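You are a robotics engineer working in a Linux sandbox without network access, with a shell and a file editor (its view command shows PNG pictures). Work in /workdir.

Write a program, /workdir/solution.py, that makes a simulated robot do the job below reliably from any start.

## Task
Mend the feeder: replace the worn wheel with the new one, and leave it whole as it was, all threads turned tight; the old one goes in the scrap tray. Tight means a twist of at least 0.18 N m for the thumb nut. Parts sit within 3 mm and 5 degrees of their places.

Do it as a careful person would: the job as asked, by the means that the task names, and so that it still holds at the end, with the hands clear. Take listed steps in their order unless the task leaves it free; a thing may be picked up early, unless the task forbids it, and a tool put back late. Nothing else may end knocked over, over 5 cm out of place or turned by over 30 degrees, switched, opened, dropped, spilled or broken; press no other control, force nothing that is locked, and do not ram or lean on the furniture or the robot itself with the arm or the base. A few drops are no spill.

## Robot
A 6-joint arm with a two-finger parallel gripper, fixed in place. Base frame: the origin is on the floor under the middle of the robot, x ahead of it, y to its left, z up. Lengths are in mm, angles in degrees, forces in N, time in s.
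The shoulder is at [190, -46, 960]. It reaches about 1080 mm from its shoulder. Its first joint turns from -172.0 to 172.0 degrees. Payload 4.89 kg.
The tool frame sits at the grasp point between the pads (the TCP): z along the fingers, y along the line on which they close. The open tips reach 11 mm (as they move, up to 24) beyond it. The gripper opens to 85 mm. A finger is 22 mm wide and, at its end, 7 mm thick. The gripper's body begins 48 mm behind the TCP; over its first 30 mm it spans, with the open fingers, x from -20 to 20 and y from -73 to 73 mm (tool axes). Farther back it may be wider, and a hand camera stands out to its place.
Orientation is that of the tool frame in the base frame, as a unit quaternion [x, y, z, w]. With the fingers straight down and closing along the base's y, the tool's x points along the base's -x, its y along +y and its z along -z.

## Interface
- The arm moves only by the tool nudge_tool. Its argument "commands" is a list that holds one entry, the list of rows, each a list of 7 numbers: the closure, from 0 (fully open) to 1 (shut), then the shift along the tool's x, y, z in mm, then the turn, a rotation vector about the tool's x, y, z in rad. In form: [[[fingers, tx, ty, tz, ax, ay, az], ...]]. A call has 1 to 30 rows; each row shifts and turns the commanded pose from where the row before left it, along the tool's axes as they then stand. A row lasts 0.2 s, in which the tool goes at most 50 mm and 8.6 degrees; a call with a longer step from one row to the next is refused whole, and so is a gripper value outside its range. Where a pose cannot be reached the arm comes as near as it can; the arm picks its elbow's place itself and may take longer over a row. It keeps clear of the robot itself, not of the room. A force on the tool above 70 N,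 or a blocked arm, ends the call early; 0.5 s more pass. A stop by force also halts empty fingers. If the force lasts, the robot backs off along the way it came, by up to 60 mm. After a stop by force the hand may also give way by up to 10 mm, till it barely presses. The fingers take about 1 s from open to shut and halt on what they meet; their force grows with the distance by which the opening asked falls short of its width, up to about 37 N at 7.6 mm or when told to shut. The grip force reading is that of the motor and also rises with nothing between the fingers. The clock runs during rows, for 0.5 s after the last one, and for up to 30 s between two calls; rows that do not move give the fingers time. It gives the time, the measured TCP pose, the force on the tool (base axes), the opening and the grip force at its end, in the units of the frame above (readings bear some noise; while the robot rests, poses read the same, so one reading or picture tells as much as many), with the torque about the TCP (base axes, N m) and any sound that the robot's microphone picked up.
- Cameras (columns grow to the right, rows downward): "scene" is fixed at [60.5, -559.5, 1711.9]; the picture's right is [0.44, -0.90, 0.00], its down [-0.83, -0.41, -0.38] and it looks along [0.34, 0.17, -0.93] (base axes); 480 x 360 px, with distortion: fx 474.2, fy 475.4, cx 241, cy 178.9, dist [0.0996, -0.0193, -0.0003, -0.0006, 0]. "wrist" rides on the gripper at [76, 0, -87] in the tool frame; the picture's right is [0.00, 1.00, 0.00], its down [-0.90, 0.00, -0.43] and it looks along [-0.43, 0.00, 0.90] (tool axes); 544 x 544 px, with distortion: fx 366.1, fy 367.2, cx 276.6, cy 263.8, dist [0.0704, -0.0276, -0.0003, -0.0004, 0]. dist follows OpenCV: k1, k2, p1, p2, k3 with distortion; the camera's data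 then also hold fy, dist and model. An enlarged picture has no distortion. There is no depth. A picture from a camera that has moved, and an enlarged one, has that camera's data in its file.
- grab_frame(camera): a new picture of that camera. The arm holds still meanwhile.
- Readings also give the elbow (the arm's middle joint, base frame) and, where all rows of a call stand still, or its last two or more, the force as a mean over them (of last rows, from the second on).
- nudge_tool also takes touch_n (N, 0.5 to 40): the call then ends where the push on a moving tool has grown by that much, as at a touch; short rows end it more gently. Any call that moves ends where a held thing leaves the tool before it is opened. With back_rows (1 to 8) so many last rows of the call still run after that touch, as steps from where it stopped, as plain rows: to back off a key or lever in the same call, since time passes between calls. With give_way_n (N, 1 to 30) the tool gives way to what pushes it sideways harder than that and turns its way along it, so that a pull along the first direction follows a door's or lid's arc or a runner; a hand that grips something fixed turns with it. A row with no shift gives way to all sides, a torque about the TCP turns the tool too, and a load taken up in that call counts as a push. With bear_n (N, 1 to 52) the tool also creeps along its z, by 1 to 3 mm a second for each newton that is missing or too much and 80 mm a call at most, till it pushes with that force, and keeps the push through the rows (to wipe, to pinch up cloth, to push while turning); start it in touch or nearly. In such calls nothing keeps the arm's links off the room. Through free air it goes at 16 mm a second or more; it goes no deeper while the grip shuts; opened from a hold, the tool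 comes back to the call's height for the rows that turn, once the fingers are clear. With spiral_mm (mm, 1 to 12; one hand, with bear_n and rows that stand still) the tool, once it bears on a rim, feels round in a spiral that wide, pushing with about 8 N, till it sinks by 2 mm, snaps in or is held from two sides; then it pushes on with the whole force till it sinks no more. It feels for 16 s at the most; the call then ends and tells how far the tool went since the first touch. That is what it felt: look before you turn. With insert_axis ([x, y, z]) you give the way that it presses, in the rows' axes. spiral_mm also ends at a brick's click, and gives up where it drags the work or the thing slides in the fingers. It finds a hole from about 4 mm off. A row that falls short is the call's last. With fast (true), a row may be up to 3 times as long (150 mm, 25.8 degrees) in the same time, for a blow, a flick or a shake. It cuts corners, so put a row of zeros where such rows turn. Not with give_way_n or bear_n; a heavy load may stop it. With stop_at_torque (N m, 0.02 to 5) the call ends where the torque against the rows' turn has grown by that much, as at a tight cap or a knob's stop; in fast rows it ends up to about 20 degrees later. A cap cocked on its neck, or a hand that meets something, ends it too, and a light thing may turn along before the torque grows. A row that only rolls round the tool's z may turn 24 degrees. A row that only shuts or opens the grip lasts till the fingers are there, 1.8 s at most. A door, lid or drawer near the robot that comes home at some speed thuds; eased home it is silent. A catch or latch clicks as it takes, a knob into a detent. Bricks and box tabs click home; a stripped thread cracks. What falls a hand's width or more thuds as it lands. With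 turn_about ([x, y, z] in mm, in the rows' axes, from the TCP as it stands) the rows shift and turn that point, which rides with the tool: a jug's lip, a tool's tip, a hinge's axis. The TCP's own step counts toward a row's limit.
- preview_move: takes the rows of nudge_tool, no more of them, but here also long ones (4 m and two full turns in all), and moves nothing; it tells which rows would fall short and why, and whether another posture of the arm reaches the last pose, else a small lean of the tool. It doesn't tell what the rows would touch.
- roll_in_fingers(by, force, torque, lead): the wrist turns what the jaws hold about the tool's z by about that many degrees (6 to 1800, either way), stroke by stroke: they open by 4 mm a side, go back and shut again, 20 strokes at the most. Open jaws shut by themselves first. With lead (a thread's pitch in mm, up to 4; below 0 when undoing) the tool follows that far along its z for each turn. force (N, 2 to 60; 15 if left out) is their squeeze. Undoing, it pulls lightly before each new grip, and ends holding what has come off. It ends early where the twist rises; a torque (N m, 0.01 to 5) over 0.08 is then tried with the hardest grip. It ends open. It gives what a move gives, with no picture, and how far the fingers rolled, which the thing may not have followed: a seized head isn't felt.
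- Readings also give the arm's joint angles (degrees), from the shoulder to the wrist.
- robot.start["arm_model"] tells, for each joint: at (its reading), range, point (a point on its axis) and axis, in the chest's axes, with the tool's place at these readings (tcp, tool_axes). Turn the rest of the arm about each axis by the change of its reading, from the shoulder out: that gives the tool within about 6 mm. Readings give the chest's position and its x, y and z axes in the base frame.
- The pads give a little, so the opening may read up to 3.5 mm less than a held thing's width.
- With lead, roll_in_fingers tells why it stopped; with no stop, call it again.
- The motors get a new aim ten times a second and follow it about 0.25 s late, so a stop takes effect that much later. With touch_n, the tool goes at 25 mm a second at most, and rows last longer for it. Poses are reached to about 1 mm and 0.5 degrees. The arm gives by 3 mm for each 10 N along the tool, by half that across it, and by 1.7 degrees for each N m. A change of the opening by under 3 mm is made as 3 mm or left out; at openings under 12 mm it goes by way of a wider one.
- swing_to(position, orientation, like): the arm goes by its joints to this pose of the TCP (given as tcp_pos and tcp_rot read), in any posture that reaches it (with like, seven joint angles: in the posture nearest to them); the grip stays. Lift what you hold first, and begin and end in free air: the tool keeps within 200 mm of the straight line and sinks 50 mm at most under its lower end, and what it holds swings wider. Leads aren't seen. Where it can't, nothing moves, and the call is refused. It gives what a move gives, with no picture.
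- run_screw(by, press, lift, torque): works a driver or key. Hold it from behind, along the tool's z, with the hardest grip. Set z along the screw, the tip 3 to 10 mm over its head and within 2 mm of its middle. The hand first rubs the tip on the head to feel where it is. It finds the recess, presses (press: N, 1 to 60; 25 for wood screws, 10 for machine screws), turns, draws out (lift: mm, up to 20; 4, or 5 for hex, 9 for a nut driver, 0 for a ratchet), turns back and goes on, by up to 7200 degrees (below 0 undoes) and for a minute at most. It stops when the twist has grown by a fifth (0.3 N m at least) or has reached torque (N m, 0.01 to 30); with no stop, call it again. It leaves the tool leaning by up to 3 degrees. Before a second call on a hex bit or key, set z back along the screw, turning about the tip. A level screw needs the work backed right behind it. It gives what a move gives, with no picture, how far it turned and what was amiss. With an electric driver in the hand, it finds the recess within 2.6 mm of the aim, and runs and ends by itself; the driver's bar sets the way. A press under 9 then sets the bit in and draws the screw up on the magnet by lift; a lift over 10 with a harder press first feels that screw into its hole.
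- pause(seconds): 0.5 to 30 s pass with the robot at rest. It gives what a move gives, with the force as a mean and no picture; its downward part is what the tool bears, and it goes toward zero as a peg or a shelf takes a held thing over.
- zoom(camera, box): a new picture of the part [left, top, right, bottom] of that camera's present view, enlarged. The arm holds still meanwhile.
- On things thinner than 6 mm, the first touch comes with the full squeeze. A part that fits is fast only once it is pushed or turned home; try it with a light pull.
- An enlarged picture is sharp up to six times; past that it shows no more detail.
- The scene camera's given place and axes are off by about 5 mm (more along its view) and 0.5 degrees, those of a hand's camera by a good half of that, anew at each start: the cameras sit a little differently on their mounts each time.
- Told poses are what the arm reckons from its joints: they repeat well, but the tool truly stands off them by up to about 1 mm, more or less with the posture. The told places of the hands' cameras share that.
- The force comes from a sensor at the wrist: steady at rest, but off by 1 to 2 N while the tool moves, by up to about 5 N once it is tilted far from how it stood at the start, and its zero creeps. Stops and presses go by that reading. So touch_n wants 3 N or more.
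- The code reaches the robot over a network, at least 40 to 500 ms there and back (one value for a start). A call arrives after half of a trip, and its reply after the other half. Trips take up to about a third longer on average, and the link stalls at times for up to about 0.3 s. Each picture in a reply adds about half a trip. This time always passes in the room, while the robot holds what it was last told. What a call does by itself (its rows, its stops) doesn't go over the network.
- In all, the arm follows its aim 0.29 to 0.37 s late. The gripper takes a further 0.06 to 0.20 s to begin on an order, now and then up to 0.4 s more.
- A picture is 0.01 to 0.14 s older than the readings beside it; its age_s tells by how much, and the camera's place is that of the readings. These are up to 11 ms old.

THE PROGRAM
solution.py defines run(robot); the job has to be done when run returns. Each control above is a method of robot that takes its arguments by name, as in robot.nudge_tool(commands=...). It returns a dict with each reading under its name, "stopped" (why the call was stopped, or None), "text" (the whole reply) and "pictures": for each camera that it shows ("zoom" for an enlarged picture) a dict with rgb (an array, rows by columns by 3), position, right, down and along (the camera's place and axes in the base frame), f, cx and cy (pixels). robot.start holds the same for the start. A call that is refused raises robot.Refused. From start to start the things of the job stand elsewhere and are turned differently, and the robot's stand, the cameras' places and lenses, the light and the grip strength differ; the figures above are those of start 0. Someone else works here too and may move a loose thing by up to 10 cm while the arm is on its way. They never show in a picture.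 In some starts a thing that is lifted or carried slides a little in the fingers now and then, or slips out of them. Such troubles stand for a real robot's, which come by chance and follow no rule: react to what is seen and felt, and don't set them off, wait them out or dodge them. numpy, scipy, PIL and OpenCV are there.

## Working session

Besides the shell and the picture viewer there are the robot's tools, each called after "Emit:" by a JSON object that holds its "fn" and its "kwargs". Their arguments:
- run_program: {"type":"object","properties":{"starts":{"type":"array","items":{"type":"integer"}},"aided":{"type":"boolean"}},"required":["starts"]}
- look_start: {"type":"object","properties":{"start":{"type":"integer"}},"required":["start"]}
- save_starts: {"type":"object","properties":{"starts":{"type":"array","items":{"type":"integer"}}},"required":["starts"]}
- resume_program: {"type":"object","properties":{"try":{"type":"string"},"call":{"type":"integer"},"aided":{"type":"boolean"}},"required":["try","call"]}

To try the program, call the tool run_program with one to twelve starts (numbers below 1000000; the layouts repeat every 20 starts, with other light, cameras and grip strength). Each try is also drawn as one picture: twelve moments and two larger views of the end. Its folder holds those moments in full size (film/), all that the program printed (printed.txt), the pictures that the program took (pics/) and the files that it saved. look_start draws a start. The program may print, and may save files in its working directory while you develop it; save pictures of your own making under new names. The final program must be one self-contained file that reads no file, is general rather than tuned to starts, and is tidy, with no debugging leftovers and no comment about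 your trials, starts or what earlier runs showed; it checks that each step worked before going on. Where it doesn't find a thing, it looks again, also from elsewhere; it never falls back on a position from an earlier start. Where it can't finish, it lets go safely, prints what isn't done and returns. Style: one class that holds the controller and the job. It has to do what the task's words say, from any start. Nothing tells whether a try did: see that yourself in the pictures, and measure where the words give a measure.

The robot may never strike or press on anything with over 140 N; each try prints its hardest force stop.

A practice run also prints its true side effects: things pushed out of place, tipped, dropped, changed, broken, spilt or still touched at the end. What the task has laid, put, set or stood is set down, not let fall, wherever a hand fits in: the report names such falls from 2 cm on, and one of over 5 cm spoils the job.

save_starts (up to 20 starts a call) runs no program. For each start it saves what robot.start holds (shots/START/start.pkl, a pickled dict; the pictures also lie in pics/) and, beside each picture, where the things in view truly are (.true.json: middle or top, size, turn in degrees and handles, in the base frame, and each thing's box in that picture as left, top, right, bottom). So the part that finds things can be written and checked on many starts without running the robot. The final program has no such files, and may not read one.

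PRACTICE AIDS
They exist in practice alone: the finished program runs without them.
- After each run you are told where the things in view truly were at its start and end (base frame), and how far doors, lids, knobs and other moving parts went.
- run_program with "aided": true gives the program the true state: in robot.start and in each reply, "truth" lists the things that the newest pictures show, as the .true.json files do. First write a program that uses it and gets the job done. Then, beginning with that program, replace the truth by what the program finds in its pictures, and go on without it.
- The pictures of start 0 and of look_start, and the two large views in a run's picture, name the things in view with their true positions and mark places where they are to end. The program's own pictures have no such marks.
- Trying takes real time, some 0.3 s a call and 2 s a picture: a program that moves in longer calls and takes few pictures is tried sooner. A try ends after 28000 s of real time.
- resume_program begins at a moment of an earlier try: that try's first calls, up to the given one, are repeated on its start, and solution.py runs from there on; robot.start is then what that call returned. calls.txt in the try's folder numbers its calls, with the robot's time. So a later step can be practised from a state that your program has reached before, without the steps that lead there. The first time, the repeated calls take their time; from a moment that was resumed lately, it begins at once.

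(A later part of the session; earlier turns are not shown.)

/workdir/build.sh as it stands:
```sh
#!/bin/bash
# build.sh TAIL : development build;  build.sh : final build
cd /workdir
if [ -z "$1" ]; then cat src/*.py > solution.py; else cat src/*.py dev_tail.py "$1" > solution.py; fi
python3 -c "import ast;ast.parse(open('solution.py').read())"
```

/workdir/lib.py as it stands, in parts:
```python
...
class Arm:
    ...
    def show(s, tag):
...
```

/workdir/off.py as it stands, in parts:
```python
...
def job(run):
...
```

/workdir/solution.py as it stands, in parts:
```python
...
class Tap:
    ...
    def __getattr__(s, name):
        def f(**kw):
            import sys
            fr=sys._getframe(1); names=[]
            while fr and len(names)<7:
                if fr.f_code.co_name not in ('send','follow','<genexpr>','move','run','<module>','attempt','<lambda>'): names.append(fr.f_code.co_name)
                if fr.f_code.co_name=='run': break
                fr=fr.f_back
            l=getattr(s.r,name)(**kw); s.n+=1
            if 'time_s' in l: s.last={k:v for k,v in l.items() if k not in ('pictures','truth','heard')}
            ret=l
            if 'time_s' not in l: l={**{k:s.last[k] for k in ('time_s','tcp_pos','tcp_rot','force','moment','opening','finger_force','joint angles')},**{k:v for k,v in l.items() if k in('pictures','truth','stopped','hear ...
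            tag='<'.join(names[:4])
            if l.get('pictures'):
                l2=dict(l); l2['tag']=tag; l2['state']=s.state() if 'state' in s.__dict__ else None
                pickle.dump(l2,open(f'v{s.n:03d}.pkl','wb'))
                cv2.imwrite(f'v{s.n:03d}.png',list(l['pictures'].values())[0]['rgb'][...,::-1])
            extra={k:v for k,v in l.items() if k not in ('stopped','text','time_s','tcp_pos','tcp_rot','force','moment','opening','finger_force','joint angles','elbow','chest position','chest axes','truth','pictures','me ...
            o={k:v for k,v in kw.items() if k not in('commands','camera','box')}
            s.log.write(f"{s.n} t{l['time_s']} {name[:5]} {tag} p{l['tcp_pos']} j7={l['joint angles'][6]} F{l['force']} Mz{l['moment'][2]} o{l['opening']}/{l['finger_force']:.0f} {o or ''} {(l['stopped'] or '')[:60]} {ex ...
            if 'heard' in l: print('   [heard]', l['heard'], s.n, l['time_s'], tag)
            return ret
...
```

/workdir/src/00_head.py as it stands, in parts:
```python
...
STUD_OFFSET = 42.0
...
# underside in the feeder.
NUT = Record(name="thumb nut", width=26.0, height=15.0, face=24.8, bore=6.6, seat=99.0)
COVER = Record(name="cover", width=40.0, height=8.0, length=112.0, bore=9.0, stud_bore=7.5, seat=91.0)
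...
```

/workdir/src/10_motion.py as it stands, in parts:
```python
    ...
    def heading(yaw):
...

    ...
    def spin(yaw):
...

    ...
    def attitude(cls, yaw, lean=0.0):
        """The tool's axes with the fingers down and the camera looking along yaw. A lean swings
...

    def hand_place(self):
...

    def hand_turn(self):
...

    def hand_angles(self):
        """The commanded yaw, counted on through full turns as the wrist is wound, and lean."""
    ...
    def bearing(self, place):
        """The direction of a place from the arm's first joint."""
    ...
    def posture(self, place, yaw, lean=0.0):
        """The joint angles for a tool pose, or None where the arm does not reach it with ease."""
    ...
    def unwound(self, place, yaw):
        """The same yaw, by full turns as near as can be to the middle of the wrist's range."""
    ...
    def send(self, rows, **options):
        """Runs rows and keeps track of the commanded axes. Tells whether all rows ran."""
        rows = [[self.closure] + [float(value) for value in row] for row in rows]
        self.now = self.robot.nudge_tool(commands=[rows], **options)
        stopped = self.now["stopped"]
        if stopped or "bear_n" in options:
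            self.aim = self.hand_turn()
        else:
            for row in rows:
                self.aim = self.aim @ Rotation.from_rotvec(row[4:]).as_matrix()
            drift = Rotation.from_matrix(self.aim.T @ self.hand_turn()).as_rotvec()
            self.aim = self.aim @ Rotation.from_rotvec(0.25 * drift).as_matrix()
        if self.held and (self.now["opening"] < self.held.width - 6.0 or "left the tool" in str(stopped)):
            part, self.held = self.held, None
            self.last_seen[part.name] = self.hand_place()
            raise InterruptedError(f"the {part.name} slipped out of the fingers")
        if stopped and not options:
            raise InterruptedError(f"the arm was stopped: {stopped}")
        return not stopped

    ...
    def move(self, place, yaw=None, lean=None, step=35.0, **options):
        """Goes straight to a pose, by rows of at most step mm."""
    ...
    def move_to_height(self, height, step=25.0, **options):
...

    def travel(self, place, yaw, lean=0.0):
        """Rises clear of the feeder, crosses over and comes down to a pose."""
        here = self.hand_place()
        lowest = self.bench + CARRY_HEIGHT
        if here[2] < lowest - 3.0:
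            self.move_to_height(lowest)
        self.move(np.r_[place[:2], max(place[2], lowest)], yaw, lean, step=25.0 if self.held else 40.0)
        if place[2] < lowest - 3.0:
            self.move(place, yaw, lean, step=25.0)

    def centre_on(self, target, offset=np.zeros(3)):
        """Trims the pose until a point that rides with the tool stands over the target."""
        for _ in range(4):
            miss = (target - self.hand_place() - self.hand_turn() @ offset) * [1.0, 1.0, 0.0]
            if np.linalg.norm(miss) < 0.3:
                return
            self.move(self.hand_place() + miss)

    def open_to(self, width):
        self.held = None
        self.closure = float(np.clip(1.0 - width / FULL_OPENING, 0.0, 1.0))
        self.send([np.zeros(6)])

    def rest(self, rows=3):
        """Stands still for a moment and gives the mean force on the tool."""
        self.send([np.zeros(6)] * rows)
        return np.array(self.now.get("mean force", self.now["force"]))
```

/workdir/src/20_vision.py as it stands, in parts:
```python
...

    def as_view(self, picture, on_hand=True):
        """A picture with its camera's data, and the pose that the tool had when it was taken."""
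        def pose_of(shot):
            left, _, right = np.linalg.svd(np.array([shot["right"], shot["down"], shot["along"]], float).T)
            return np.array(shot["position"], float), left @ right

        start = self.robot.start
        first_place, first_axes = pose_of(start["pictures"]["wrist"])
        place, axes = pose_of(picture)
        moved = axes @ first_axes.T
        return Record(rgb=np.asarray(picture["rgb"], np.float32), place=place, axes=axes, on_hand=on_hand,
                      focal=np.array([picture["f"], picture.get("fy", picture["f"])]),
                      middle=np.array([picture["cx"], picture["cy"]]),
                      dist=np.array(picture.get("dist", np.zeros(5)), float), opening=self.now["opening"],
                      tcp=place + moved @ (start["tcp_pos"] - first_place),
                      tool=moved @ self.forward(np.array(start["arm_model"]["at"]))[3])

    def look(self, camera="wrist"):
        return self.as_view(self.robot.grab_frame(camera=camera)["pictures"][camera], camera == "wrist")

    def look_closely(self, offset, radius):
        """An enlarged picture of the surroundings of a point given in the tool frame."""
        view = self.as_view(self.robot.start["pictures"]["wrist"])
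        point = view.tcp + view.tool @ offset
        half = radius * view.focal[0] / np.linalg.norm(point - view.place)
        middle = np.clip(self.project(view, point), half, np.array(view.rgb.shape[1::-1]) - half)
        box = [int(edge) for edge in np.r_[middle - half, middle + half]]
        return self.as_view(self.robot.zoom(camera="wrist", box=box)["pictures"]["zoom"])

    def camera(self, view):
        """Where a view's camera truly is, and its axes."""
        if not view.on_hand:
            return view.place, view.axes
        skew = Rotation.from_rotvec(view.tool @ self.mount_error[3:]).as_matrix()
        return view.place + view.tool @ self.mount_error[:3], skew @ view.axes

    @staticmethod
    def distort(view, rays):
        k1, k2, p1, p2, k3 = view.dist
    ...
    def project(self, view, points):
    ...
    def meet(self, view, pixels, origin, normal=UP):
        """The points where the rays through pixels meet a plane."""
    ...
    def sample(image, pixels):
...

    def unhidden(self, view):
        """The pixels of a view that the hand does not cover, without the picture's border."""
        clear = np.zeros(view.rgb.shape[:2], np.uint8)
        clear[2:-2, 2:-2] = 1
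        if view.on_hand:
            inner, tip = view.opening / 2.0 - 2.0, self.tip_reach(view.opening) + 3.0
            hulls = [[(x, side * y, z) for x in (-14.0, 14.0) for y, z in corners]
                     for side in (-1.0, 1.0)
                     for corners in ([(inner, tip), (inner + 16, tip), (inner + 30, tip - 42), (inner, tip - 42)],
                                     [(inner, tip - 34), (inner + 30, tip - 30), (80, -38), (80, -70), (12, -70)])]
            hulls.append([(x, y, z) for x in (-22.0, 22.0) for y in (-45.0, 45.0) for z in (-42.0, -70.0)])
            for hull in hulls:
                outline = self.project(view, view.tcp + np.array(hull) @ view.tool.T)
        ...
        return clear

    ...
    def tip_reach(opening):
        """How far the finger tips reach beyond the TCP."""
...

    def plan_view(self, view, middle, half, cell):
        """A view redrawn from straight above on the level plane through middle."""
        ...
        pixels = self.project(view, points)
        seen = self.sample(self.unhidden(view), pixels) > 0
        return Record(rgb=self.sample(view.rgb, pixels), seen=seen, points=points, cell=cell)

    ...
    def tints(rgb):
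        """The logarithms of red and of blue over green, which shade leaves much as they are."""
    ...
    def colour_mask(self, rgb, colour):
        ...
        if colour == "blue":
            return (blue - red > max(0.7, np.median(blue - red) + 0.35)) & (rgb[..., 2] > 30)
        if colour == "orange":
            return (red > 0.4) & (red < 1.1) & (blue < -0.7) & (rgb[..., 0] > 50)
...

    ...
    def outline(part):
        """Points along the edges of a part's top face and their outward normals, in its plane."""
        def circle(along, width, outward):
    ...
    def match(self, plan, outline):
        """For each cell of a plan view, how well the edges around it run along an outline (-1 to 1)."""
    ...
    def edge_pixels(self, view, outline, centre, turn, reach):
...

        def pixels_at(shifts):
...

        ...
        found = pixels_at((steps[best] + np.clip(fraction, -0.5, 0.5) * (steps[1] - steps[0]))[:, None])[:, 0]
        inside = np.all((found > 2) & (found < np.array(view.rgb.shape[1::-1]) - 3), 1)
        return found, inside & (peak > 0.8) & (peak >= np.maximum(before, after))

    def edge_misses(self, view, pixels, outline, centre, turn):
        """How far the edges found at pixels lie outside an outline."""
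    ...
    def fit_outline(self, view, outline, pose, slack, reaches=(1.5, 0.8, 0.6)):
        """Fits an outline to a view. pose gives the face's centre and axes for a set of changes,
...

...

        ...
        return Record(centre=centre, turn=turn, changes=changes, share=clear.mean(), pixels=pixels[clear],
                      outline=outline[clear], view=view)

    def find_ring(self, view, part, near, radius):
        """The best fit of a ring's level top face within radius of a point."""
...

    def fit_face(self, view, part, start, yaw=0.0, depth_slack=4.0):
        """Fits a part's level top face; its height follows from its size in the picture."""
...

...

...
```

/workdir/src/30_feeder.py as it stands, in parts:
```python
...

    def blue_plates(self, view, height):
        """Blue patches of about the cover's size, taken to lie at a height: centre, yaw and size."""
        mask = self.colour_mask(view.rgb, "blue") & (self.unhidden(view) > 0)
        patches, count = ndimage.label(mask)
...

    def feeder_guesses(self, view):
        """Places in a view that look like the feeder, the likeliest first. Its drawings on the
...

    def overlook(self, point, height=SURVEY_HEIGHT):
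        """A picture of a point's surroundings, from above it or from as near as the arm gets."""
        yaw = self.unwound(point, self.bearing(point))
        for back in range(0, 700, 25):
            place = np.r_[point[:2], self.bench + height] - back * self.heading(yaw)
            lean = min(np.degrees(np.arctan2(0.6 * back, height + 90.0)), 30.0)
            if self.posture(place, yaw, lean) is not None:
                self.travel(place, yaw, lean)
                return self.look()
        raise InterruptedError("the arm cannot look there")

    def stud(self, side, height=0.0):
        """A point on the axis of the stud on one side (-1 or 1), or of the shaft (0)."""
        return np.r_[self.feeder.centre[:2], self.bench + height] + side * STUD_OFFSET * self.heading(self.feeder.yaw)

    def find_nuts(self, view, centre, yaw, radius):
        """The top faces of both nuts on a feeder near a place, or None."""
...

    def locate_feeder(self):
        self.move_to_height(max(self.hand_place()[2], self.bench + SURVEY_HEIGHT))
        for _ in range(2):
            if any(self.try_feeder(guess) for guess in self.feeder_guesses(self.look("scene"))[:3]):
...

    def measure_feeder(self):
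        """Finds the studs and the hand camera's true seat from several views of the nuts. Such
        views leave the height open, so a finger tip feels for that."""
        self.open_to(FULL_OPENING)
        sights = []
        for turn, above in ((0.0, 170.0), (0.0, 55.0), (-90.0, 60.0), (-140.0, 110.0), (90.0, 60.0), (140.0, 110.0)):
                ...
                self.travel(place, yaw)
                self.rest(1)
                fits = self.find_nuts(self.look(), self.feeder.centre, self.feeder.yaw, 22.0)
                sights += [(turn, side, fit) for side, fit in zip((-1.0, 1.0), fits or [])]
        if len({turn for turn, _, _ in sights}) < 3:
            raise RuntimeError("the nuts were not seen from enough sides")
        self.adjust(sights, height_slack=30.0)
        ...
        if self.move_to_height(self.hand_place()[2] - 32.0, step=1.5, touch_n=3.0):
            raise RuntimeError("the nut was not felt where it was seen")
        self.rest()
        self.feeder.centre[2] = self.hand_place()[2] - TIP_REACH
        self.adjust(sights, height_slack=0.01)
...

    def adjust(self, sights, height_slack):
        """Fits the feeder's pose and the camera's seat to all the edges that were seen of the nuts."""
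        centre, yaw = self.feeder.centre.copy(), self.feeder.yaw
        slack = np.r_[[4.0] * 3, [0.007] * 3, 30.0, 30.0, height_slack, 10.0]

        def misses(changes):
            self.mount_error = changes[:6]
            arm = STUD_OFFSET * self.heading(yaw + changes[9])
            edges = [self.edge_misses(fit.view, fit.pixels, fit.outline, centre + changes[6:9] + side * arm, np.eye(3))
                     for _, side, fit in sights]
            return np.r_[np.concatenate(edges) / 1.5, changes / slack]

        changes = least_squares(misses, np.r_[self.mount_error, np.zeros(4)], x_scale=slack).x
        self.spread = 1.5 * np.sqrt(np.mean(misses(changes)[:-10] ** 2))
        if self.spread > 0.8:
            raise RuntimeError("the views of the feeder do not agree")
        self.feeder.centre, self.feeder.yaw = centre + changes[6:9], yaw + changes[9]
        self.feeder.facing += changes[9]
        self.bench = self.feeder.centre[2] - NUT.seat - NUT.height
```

View /workdir/m.png

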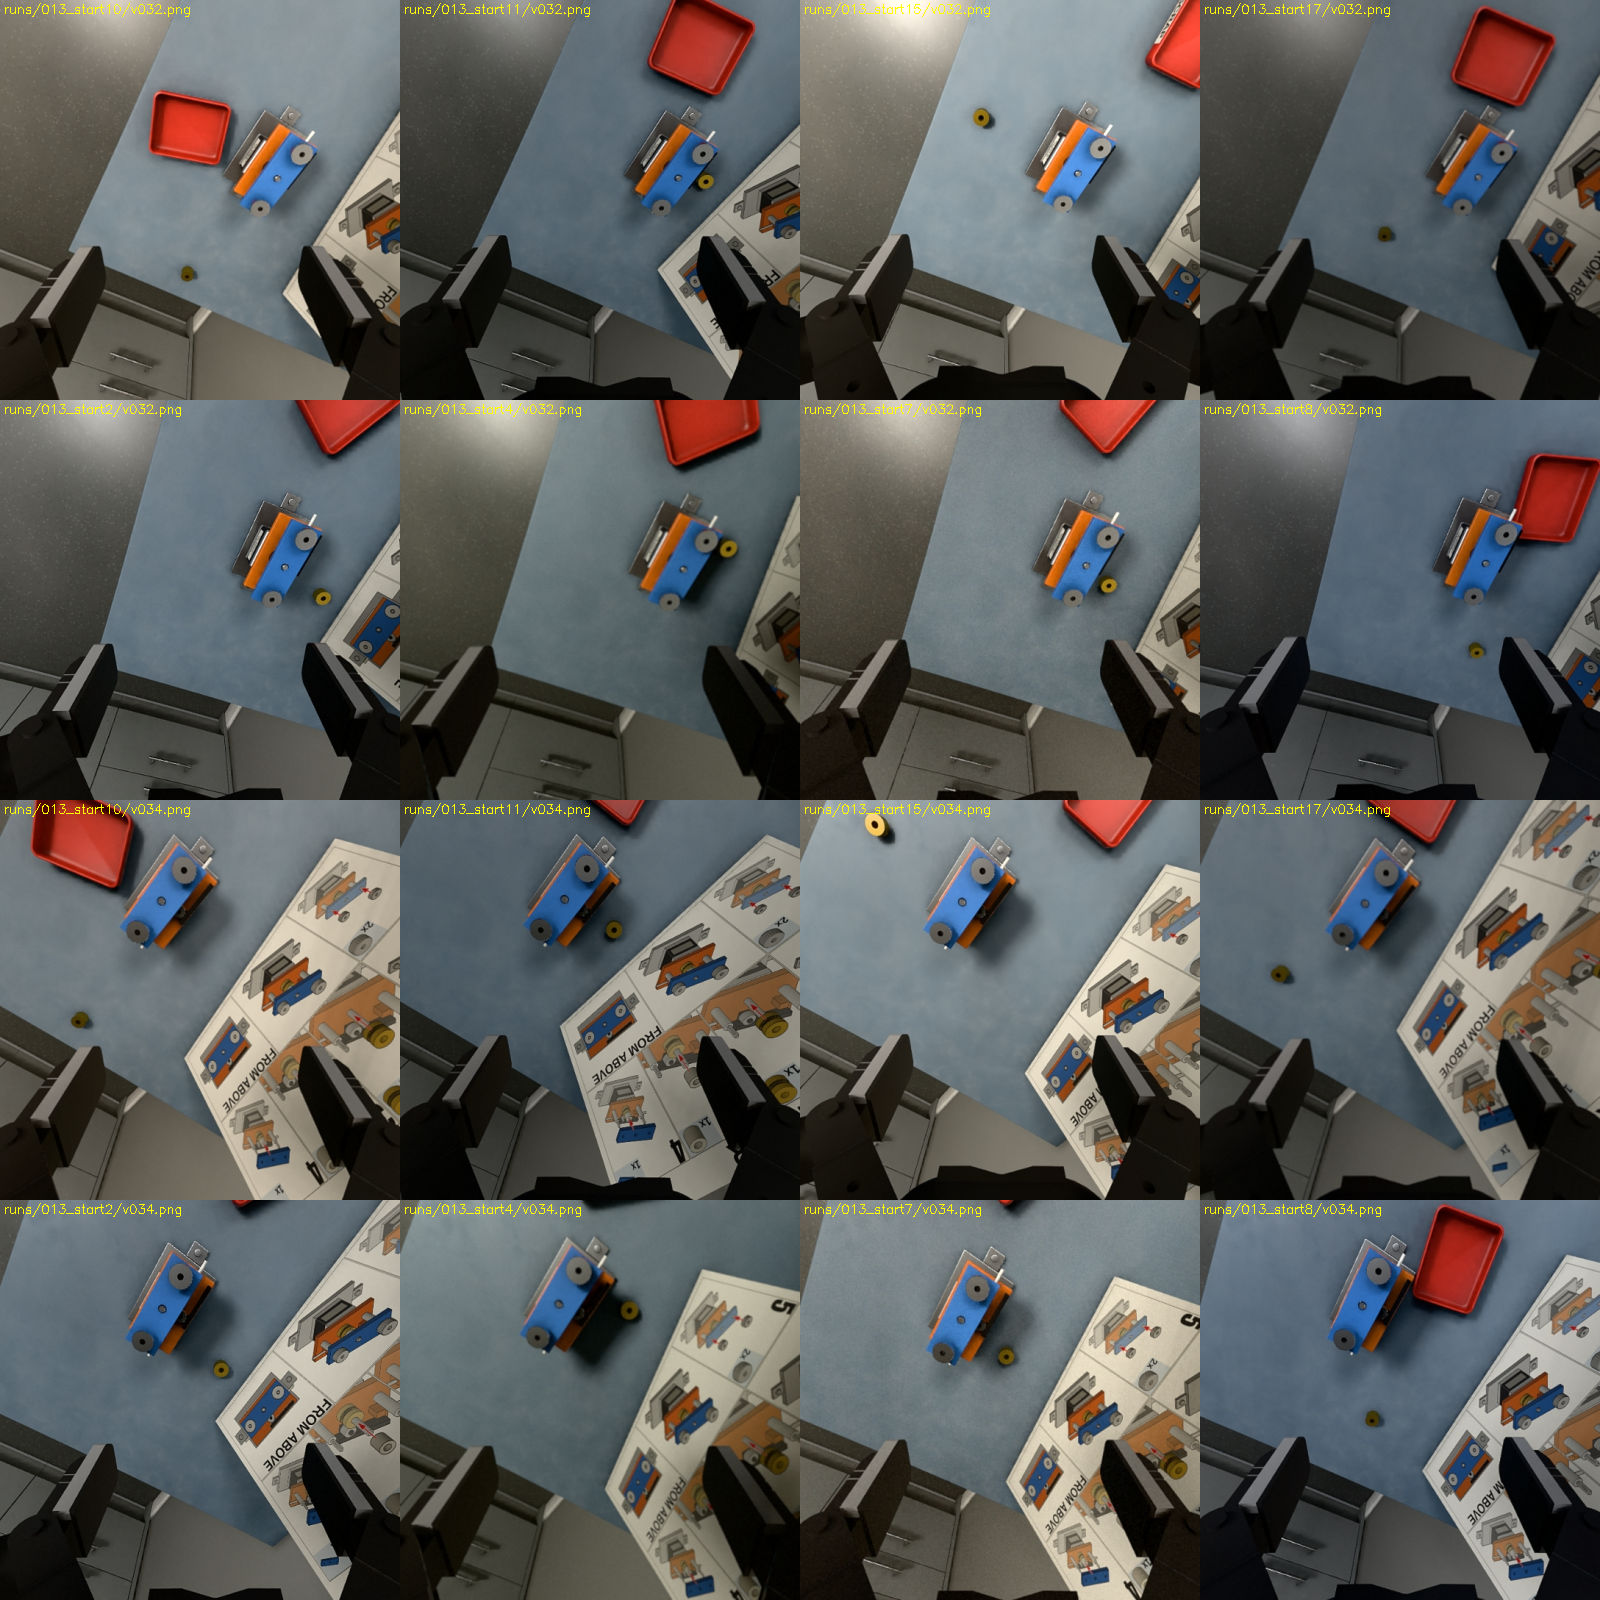

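```bash
cd /workdir; python3 - <<'E'
p='src/20_vision.py'; s=open(p).read()
old=s[s.index("    def as_view"):s.index("    @staticmethod\n    def distort")]
new='''    def as_view(self, picture, on_hand=True):
        """A picture with its camera's data. The hand camera's pose is reckoned from the tool's, so
        that what it shows lies in the frame in which the arm is moved."""
        told = self.robot.start["pictures"]["wrist"] if on_hand else picture
        left, _, right = np.linalg.svd(np.array([told["right"], told["down"], told["along"]], float).T)
        view = Record(rgb=np.asarray(picture["rgb"], np.float32), place=np.array(told["position"], float),
                      axes=left @ right, focal=np.array([picture["f"], picture.get("fy", picture["f"])]),
                      middle=np.array([picture["cx"], picture["cy"]]),
                      dist=np.array(picture.get("dist", np.zeros(5)), float), on_hand=on_hand,
                      tcp=self.hand_place(), tool=self.hand_turn(), opening=self.now["opening"], held=self.held)
        if on_hand:
            moved = view.tool @ Rotation.from_quat(self.robot.start["tcp_rot"]).as_matrix().T
            view.place = view.tcp + moved @ (view.place - self.robot.start["tcp_pos"])
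            view.axes = moved @ view.axes
        return view

    def look(self, camera="wrist"):
        self.rest(1)
        return self.as_view(self.robot.grab_frame(camera=camera)["pictures"][camera], camera == "wrist")

    def look_closely(self, point, radius):
        """An enlarged picture of a point's surroundings."""
        self.rest(1)
        view = self.as_view(self.robot.start["pictures"]["wrist"])
        half = radius * view.focal[0] / np.linalg.norm(point - view.place)
        middle = np.clip(self.project(view, point), half, np.array(view.rgb.shape[1::-1]) - half)
        box = [int(edge) for edge in np.r_[middle - half, middle + half]]
        return self.as_view(self.robot.zoom(camera="wrist", box=box)["pictures"]["zoom"])

    def camera(self, view):
        """Where a view's camera truly is, and its axes."""
        if not view.on_hand:
            return view.place, view.axes
        skew = Rotation.from_rotvec(view.tool @ self.mount_error[3:]).as_matrix()
        return view.place + view.tool @ self.mount_error[:3], skew @ view.axes

'''
s=s.replace(old,new); open(p,'w').write(s)
p='src/00_head.py'; s=open(p).read()
s=s.replace('face=24.8, bore=6.6','face=24.8, bore=6.5'); open(p,'w').write(s)
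p='src/30_feeder.py'; s=open(p).read()
s=s.replace("                self.rest(1)\n","")
old=s[s.index("    def adjust"):]
new='''    def adjust(self, sights, height_slack):
        """Fits the feeder's pose and the camera's seat to the rims of the nuts' bores as they were seen."""
        centre, yaw = self.feeder.centre.copy(), self.feeder.yaw
        slack = np.r_[[5.0] * 3, [0.007] * 3, 30.0, 30.0, height_slack, 10.0]

        def misses(changes):
            self.mount_error = changes[:6]
            offsets = []
            for _, side, fit in sights:
                nut = centre + changes[6:9] + side * STUD_OFFSET * self.heading(yaw + changes[9])
                rim = self.edge_misses(fit.view, fit.pixels[fit.inner], fit.outline[fit.inner], nut, np.eye(3))
                offsets.append(np.linalg.lstsq(np.c_[fit.outline[fit.inner, 2:], np.ones(len(rim))], rim, rcond=None)[0])
            return np.array(offsets)[:, :2].ravel()

        changes = least_squares(lambda trial: np.r_[misses(trial) / 0.2, trial / slack],
                                np.r_[self.mount_error, np.zeros(4)], x_scale=slack, loss="soft_l1").x
        if np.percentile(np.abs(misses(changes)), 75) > 0.5:
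            raise InterruptedError("the views of the feeder do not agree")
        self.feeder.centre, self.feeder.yaw = centre + changes[6:9], yaw + changes[9]
        self.feeder.facing += changes[9]
        self.bench = self.feeder.centre[2] - NUT.seat - NUT.height
'''
s=s.replace(old,new)
s=s.replace("for side, fit in zip((-1.0, 1.0), fits or [])]","for side, fit in zip((-1.0, 1.0), fits or [])\n                           if fit.inner.sum() > 15]")
open(p,'w').write(s)
p='src/20_vision.py'; s=open(p).read()
s=s.replace("outline=outline[clear], view=view)","outline=outline[clear], inner=(outline[clear, :2] * outline[clear, 2:]).sum(1) < 0.0, view=view)")
open(p,'w').write(s)
E
cat > t5.py <<'E'
from off import *
run='runs/013_start11'
j=job(run); fs=sorted(glob.glob(run+'/v*.pkl'))
view(j,fs[-1]); j.mount_error=np.r_[-0.35,0.63,-0.34,np.radians([.24,-.12,0])]; j.feeder.centre=np.array([504.85,-580.2,854]); fe=j.feeder
ims=[]
for h in (3,61):
  for n in (8,14,21,34):
    v=view(j,f'{run}/v{n:03d}.pkl',False)
    st=np.arange(-200,200)*.5; A,B=np.meshgrid(st,st)
    P=np.r_[fe.centre[:2],740+h]-A[...,None]*j.heading(fe.yaw)-B[...,None]*j.heading(fe.facing)
    im=np.clip(j.sample(v.rgb,j.project(v,P))[...,::-1]*1.3,0,255).astype(np.uint8).copy()
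    for g in range(0,400,40):
        for k in range(0,400,40): cv2.circle(im,(g,k),1,(0,255,0),-1)
    cv2.circle(im,(200,200),3,(0,255,255),1); cv2.putText(im,f'{n} h{h}',(3,13),0,.5,(0,255,255))
    ims.append(im)
cv2.imwrite('m.png',np.vstack([np.hstack(ims[i:i+4]) for i in range(0,len(ims),4)]))
E
python3 t5.py
```

```text
(no output)
```

View /workdir/m.png

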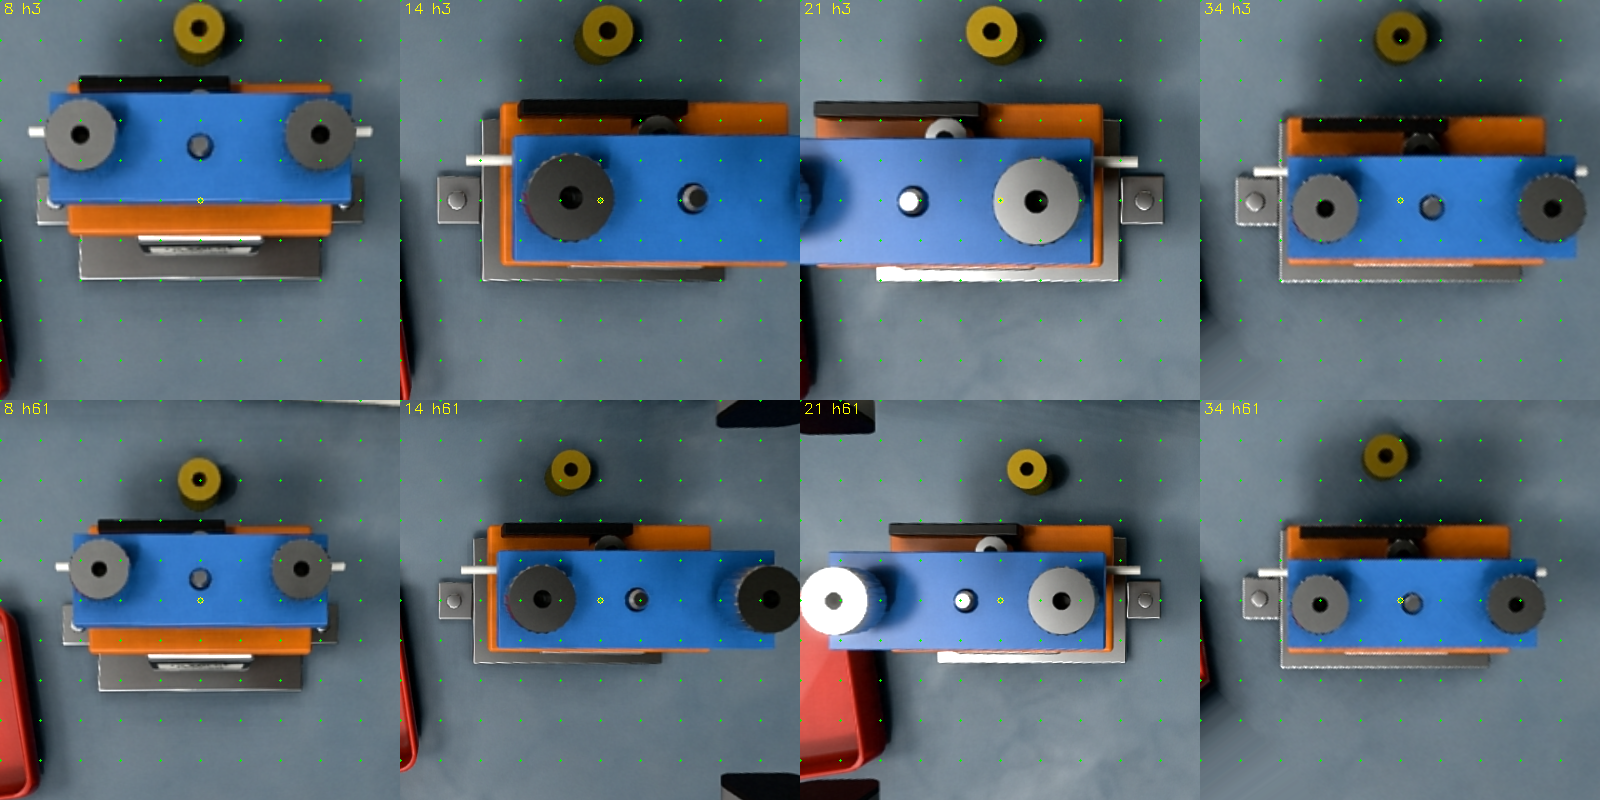

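```bash
cd /workdir; cat > t6.py <<'E'
from off import *
ims=[]
for run,n in (('runs/012_start1',30),('runs/013_start4',34),('runs/013_start7',32),('runs/013_start15',30),('runs/013_start2',36)):
    j=job(run); v=view(j,f'{run}/v{n:03d}.pkl')
    g=cv2.GaussianBlur(v.rgb,(0,0),1.2)
    a,b=j.tints(g); un=j.unhidden(v)>0
    pl=j.plan_view(v,np.r_[j.feeder.centre[:2],740],130,2); r=np.linalg.norm(pl.points-np.r_[j.feeder.centre[:2],740],axis=2)
    pa,pb=j.tints(pl.rgb[pl.seen&(r>90)]); ma,mb=np.median(pa),np.median(pb); print(run,ma,mb)
    im0=v.rgb[...,::-1].astype(np.uint8).copy(); im0[~un]=im0[~un]//2+[60,0,60]
    d=(b-a)-(mb-ma); e=(a+b)-(ma+mb)
    f=lambda x,s: cv2.applyColorMap(np.clip(128+x/s*128,0,255).astype(np.uint8),cv2.COLORMAP_JET)
    ims.append(np.vstack([cv2.resize(x,(320,320)) for x in (im0,f(d,.5),f(e,.5))]))
cv2.imwrite('m.png',np.hstack(ims))
E
python3 t6.py
```

```text
runs/012_start1 -0.09981203 0.06556177
runs/013_start4 -0.123152494 0.018576145
runs/013_start7 -0.09338188 0.031350136
runs/013_start15 -0.0978775 0.043134212
runs/013_start2 -0.13599634 0.08071041
```

View /workdir/m.png

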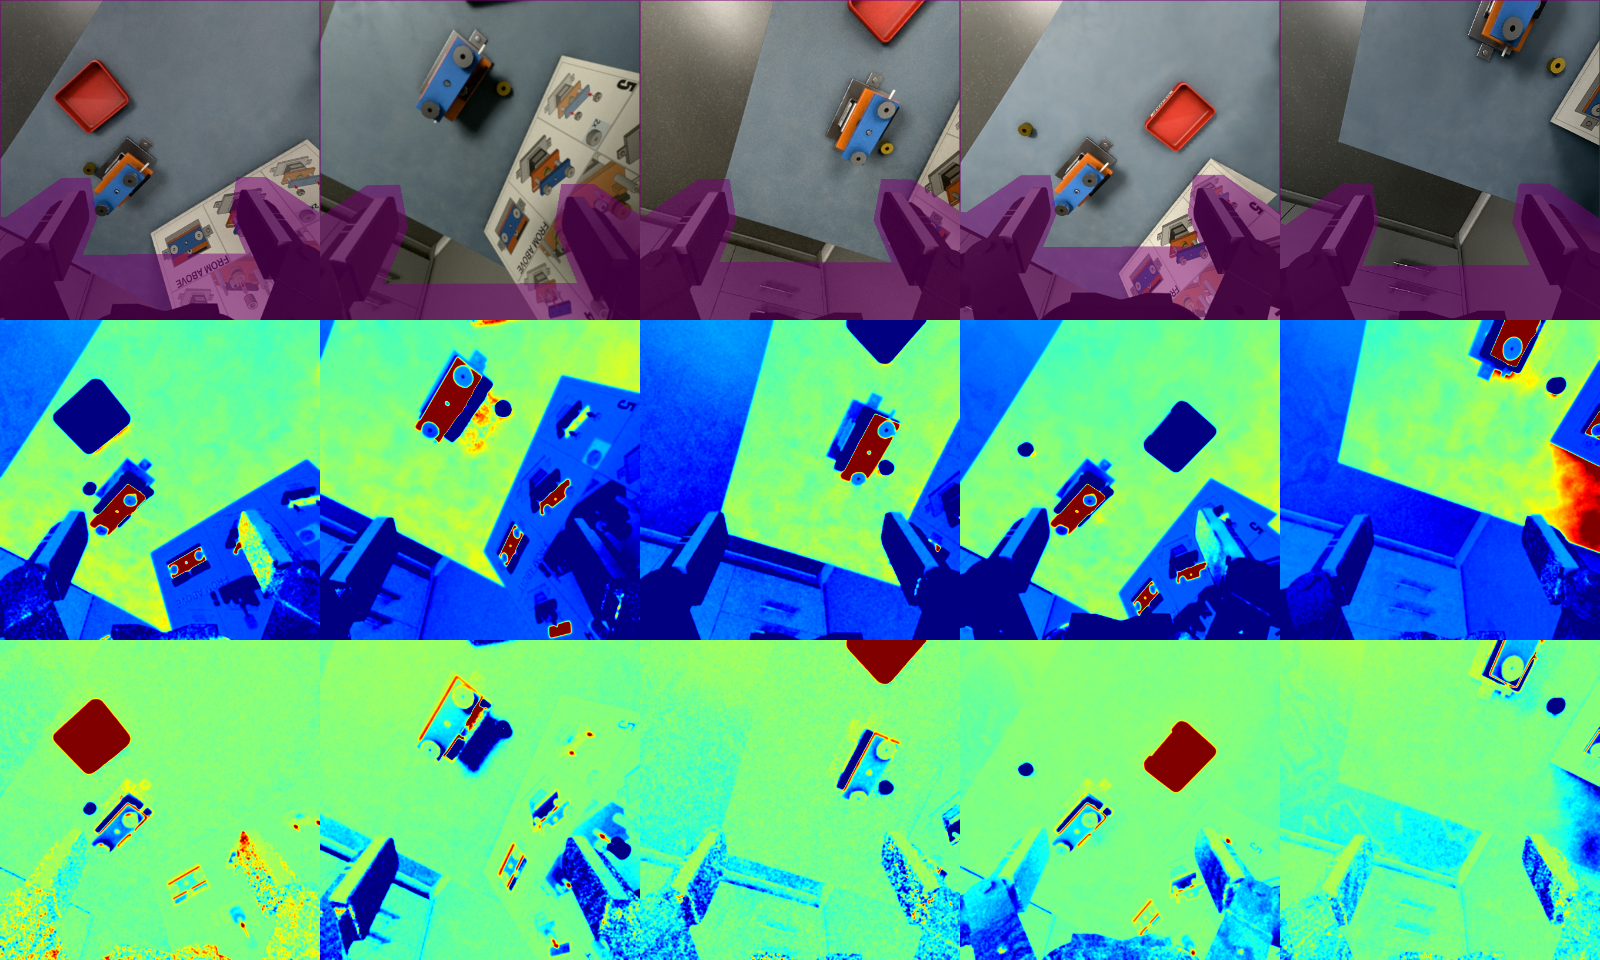

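```bash
cd /workdir; ls runs/012_start1/film | head -20; cat > t7.py <<'E'
from off import *
from scipy.spatial.transform import Rotation as Ro
ims=[]
for run in ('runs/012_start1','runs/013_start11','runs/013_start2','runs/013_start7'):
    j=job(run); v=view(j,f'{run}/v037.pkl')
    P=np.array([(x,y,z) for x in (58,100) for y in (-45,45) for z in (-72,-105)]+[(0,0,0),(0,42,11),(0,-42,11)])
    px=j.project(v,v.tcp+P@v.tool.T); c=px.mean(0).astype(int); k=5
    im=cv2.resize(v.rgb[...,::-1].astype(np.uint8),None,fx=k,fy=k,interpolation=cv2.INTER_CUBIC)
    for p in px: cv2.circle(im,tuple(int(x) for x in (p+.5)*k),3,(0,255,0),-1)
    im=cv2.copyMakeBorder(im,400,400,400,400,0); ims.append(cv2.resize(im[c[1]*k+100:c[1]*k+700,c[0]*k+100:c[0]*k+700],(400,400)))
cv2.imwrite('m.png',np.clip(255*(np.hstack(ims)/255.)**.6,0,255).astype(np.uint8))
E
python3 t7.py
```

```text
00_0s.png
01_1s.png
02_7s.png
03_15s.png
04_26s.png
05_33s.png
06_33s.png
07_39s.png
08_44s.png
09_50s.png
10_50s.png
11_50s.png
```

View /workdir/m.png

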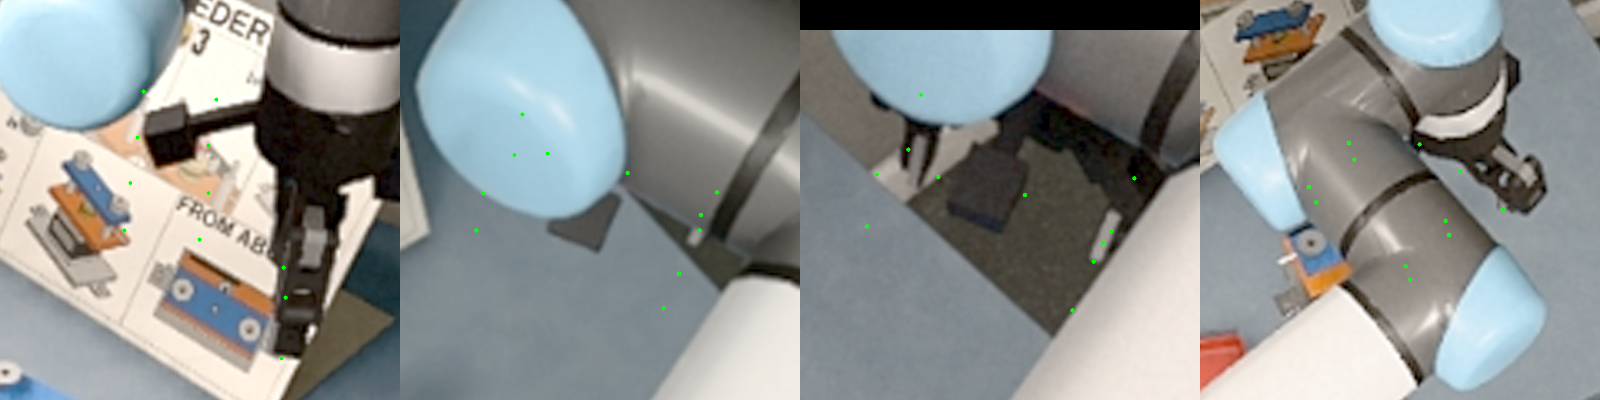

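```bash
cd /workdir; cat > src/00_head.py <<'E'
"""Replace the worn drive wheel of the filament feeder and put the feeder together again.

Lengths are in mm, angles in degrees, forces in N and torques in N m. Places are in the robot's
base frame unless a comment says otherwise.
"""
from types import SimpleNamespace as Record

import cv2
import numpy as np
from scipy import ndimage
from scipy.optimize import least_squares
from scipy.spatial.transform import Rotation

UP = np.array([0.0, 0.0, 1.0])

# The feeder. Heights count from the bench top, whose own height is measured by touch.
USUAL_BENCH_HEIGHT = 740.0
STUD_OFFSET = 42.0
STUD_TOP = 111.0
SHAFT_TOP = 102.0
THREAD_PITCH = 1.0
THREAD_LENGTH = 6.3
TIGHT = 0.18

# The feeder without its parts, as boxes: middle and half length along it, half width, height.
FEEDER_BOXES = [(0.0, 62.0, 42.0, 6.0), (0.0, 84.0, 14.0, 10.0), (0.0, 56.0, 39.0, 76.0), (0.0, 72.0, 18.0, 73.0),
                (0.0, 5.0, 5.0, SHAFT_TOP), (-STUD_OFFSET, 6.0, 6.0, STUD_TOP), (STUD_OFFSET, 6.0, 6.0, STUD_TOP)]

# The parts. width: what the fingers take; face, bore: the widths of the top face and its hole;
# side, seat: the stud (-1, 1) or shaft (0) that it sits on, and the height of its underside there;
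# grip: how far over its top the TCP stands; play: by how much the fingers open beyond its width.
NUTS = [Record(name=name, colour="grey", length=26.0, width=26.0, height=15.0, face=24.8, bore=6.5,
               side=side, seat=99.0, grip=12.0, play=10.0)
        for name, side in (("right thumb nut", -1), ("left thumb nut", 1))]
NUT = NUTS[0]
COVER = Record(name="cover", colour="blue", length=112.0, width=40.0, height=8.0, bore=9.0, stud_bore=7.5,
               side=0, seat=91.0, grip=16.0, play=12.0)
BUSH = Record(name="spacer bush", colour="grey", length=18.0, width=18.0, height=13.0, face=18.0, bore=9.0,
              side=0, seat=77.0, grip=14.0, play=10.0)
WORN_WHEEL, NEW_WHEEL = (Record(name=name, colour=colour, length=24.0, width=24.0, height=16.0, face=24.0, bore=9.0,
                                side=0, seat=61.0, grip=14.5, play=6.0)
                         for name, colour in (("worn wheel", "brown"), ("new wheel", "brass")))
TRAY = Record(name="scrap tray", length=110.0, width=90.0, height=25.0, floor=4.0)

# The hand.
FULL_OPENING = 85.0
TIP_REACH = 24.0
WRIST_RANGE = 165.0
ROLL_PER_ROW = 23.95
STROKE_ROWS = 13
SURVEY_HEIGHT = 340.0
CARRY_HEIGHT = 165.0

# The map of the bench around the feeder.
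MAP_REACH = 480.0
MAP_CELL = 2.0
TALLEST = 280.0
UNKNOWN, FREE, LOW = range(3)


class FeederRepair:
    """The controller of the arm and the job. A step that may be tried again raises
    InterruptedError; one that cannot be finished raises RuntimeError."""

    def __init__(self, robot):
        self.robot = robot
        self.now = robot.start
        self.aim = self.hand_turn()
        self.closure = 0.0
        self.mount_error = np.zeros(6)
        self.bench = USUAL_BENCH_HEIGHT
        self.bench_tints = None
        self.feeder = None
        self.map = None
        self.held = None
        self.hold = None
        self.fitted = [*NUTS, COVER, BUSH, WORN_WHEEL]
        self.turns_undone = {nut.name: 0.0 for nut in NUTS}
        self.last_seen = {}

E
python3 - <<'E'
p='/workdir/src/10_motion.py'; s=open(p).read()
s=s.replace('''            self.last_seen[part.name] = self.hand_place()
''','''            self.last_seen[part.name] = Record(centre=self.hand_place(), yaw=self.hand_angles()[0] + self.hold.flip)
''')
old=s[s.index("    def travel"):s.index("    def centre_on")]
new='''    def travel(self, place, yaw, lean=0.0):
        """Rises clear of what stands in the way, crosses over and comes down to a pose."""
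        start, end = np.r_[self.hand_place(), self.hand_angles()], np.r_[place, yaw, lean]
        for pose in (start, end):
            pose[2] = max(pose[2], self.bench + CARRY_HEIGHT)
        lift = max(0.0, 10.0 - min(self.headroom(pose[:3], *pose[3:]) for pose in np.linspace(start, end, 25)))
        for pose in (start, end):
            pose[2] = max(pose[2], min(pose[2] + lift, self.bench + SURVEY_HEIGHT))
        if start[2] > self.hand_place()[2] + 3.0:
            self.move_to_height(start[2])
        self.move(end[:3], yaw, lean, step=25.0 if self.held else 40.0)
        if end[2] > place[2] + 1.0:
            self.move(place, yaw, lean, step=25.0)

'''
s=s.replace(old,new)
old=s[s.index("    def open_to"):]
new='''    def open_to(self, width):
        self.held = None
        self.closure = float(np.clip(1.0 - width / FULL_OPENING, 0.0, 1.0))
        self.send([np.zeros(6)])

    def roll(self, degrees, rows=1, **options):
        """Turns the tool about its own axis, clockwise from above, by so much in each row."""
        return self.send([[0.0, 0.0, 0.0, 0.0, 0.0, round(np.radians(degrees), 3)]] * rows, **options)

    def rest(self, rows):
        self.send([np.zeros(6)] * rows)

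'''
s=s.replace(old,new)
open(p,'w').write(s)

p='/workdir/src/20_vision.py'; s=open(p).read()
s=s.replace('''opening=self.now["opening"], held=self.held)
''','''clear=np.ones(picture["rgb"].shape[:2], np.uint8))
''')
s=s.replace('''        return self.as_view(self.robot.grab_frame(camera=camera)["pictures"][camera], camera == "wrist")
''','''        view = self.as_view(self.robot.grab_frame(camera=camera)["pictures"][camera], camera == "wrist")
        if view.on_hand:
            view.clear -= self.silhouette(view, [view.tcp + solid @ view.tool.T for solid in self.hand_solids()])
        return view
''')
old=s[s.index("    def unhidden"):s.index("    @staticmethod\n    def tip_reach")]
new='''    def silhouette(self, view, solids):
        """The pixels of a view that convex solids, each given by its corners, cover."""
        covered = np.zeros_like(view.clear)
        for solid in solids:
            cv2.fillConvexPoly(covered, cv2.convexHull(np.round(self.project(view, solid)).astype(np.int32)), 1)
        return covered

    @staticmethod
    def box(xs, ys, zs):
        return np.array([(x, y, z) for x in xs for y in ys for z in zs], float)

    def hand_solids(self):
        """What the hand camera sees of the hand and its load, with a margin, in the tool frame."""
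        inner, tip = self.now["opening"] / 2.0 - 2.0, self.tip_reach(self.now["opening"]) + 3.0
        solids = [np.array([(x, side * y, z) for x in (-14.0, 14.0) for y, z in corners])
                  for side in (-1.0, 1.0)
                  for corners in ([(inner, tip), (inner + 16, tip), (inner + 30, tip - 42), (inner, tip - 42)],
                                  [(inner, tip - 34), (inner + 30, tip - 30), (80, -38), (80, -70), (12, -70)])]
        solids.append(self.box((-22.0, 22.0), (-45.0, 45.0), (-48.0, -70.0)))
        if self.held:
            sides = [np.array([-1.0, 1.0]) * (size / 2.0 + 5.0) for size in (self.held.length, self.held.width)]
            solids.append(self.hold.offset + self.box(*sides, (-5.0, self.held.height + 6.0)))
        return solids

'''
s=s.replace(old,new)
s=s.replace("seen = self.sample(self.unhidden(view), pixels) > 0","seen = (self.sample(view.clear, pixels) > 0) & self.in_picture(view, pixels)")
s=s.replace('''    def plan_view(''','''    @staticmethod
    def in_picture(view, pixels):
        return np.all((pixels > 2.0) & (pixels < np.array(view.clear.shape[::-1]) - 3.0), -1)

    def plan_view(''')
s=s.replace('''        inside = np.all((found > 2) & (found < np.array(view.rgb.shape[1::-1]) - 3), 1)
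        return found, inside & ''','''        return found, self.in_picture(view, found) & ''')
s=s.replace('''            return (blue - red > max(0.7, np.median(blue - red) + 0.35)) & (rgb[..., 2] > 30)
''','''            usual = self.bench_tints if self.bench_tints is not None else (np.median(red), np.median(blue))
            return (blue - red > usual[1] - usual[0] + 0.4) & (blue > usual[1] + 0.15) & (rgb[..., 2] > 30)
''')
old=s[s.index("    def find_ring"):s.index("    def fit_face")]
new='''    def likely_places(self, view, part, near, radius, yaw=0.0):
        """The places, within radius of a point and at its height, whose edges run most like those of
        a part's level top face; the best first."""
        outline = (self.outline(part).reshape(-1, 2) @ self.spin(yaw)[:2, :2].T).reshape(-1, 4)
        cell = max(0.4, radius / 400.0, 0.8 * np.linalg.norm(near - view.place) / view.focal[0])
        plan = self.plan_view(view, near, radius + part.length, cell)
        score = self.match(plan, outline) * (np.linalg.norm(plan.points - near, axis=2) <= radius)
        peaks = (score == ndimage.maximum_filter(score, int(6.0 / cell))) & (score > 0.2)
        return plan.points[peaks][np.argsort(-score[peaks])]

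'''
s=s.replace(old,new)
open(p,'w').write(s)

p='/workdir/src/30_feeder.py'; s=open(p).read()
s=s.replace('(self.unhidden(view) > 0)','(view.clear > 0)')
old=s[s.index("    def blue_plates"):s.index("    def feeder_guesses")]
new='''    def patches(self, view, mask, height):
        """The patches of a mask, taken to lie at a height, each with the rectangle around it."""
        labels, _ = ndimage.label(mask & (view.clear > 0))
        found = []
        for index, box in enumerate(ndimage.find_objects(labels), 1):
            pixels = np.argwhere(labels[box] == index)[:, ::-1] + [box[1].start, box[0].start]
            if len(pixels) >= 25:
                flat = self.meet(view, pixels.astype(float), height * UP)[:, :2]
                middle, size, yaw = cv2.minAreaRect(flat.astype(np.float32))
                found.append(Record(centre=np.r_[middle, height], yaw=yaw + (90.0 if size[1] > size[0] else 0.0),
                                    length=max(size), width=min(size), pixels=pixels))
        return found

    def blue_plates(self, view, height):
        """Blue patches of about the cover's size."""
        return [patch for patch in self.patches(view, self.colour_mask(view.rgb, "blue"), height)
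                if 50.0 < patch.length < 190.0 and 15.0 < patch.width < 100.0]

'''
s=s.replace(old,new)
old=s[s.index("    def overlook"):s.index("    def stud")]
new='''    def overlook(self, point, height=SURVEY_HEIGHT):
        """A picture of a point's surroundings, from above it or from as near as the arm gets."""
        yaw = self.unwound(point, self.bearing(point))
        for back in range(0, 700, 25):
            place = np.r_[point[:2], self.bench + height] - back * self.heading(yaw)
            lean = min(np.degrees(np.arctan2(0.6 * back, height + 90.0)), 30.0)
            place[2] = min(place[2] + max(0.0, 15.0 - self.headroom(place, yaw, lean)), self.bench + SURVEY_HEIGHT)
            if self.posture(place, yaw, lean) is not None:
                self.travel(place, yaw, lean)
                view = self.look()
                if self.map:
                    self.chart(view)
                return view
        raise InterruptedError("the arm cannot look there")

'''
s=s.replace(old,new)
s=s.replace("        self.rest()\n","        self.rest(3)\n")
s=s.replace('raise RuntimeError("the nuts were not seen from enough sides")','raise InterruptedError("the nuts were not seen from enough sides")').replace('raise RuntimeError("the nut was not felt where it was seen")','raise InterruptedError("the nut was not felt where it was seen")')
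s=s.replace("""        self.open_to(FULL_OPENING)
        sights = []""","""        sights = []""")
s=s.replace("""    def locate_feeder(self):
""","""    def locate_feeder(self):
        self.open_to(FULL_OPENING)
""")
open(p,'w').write(s+"\n")
E
cat > src/40_bench.py <<'E'
    # ------------------------------------------------------------------ the bench

    def feeder_boxes(self):
        """The feeder's boxes with those of the parts that are in it now."""
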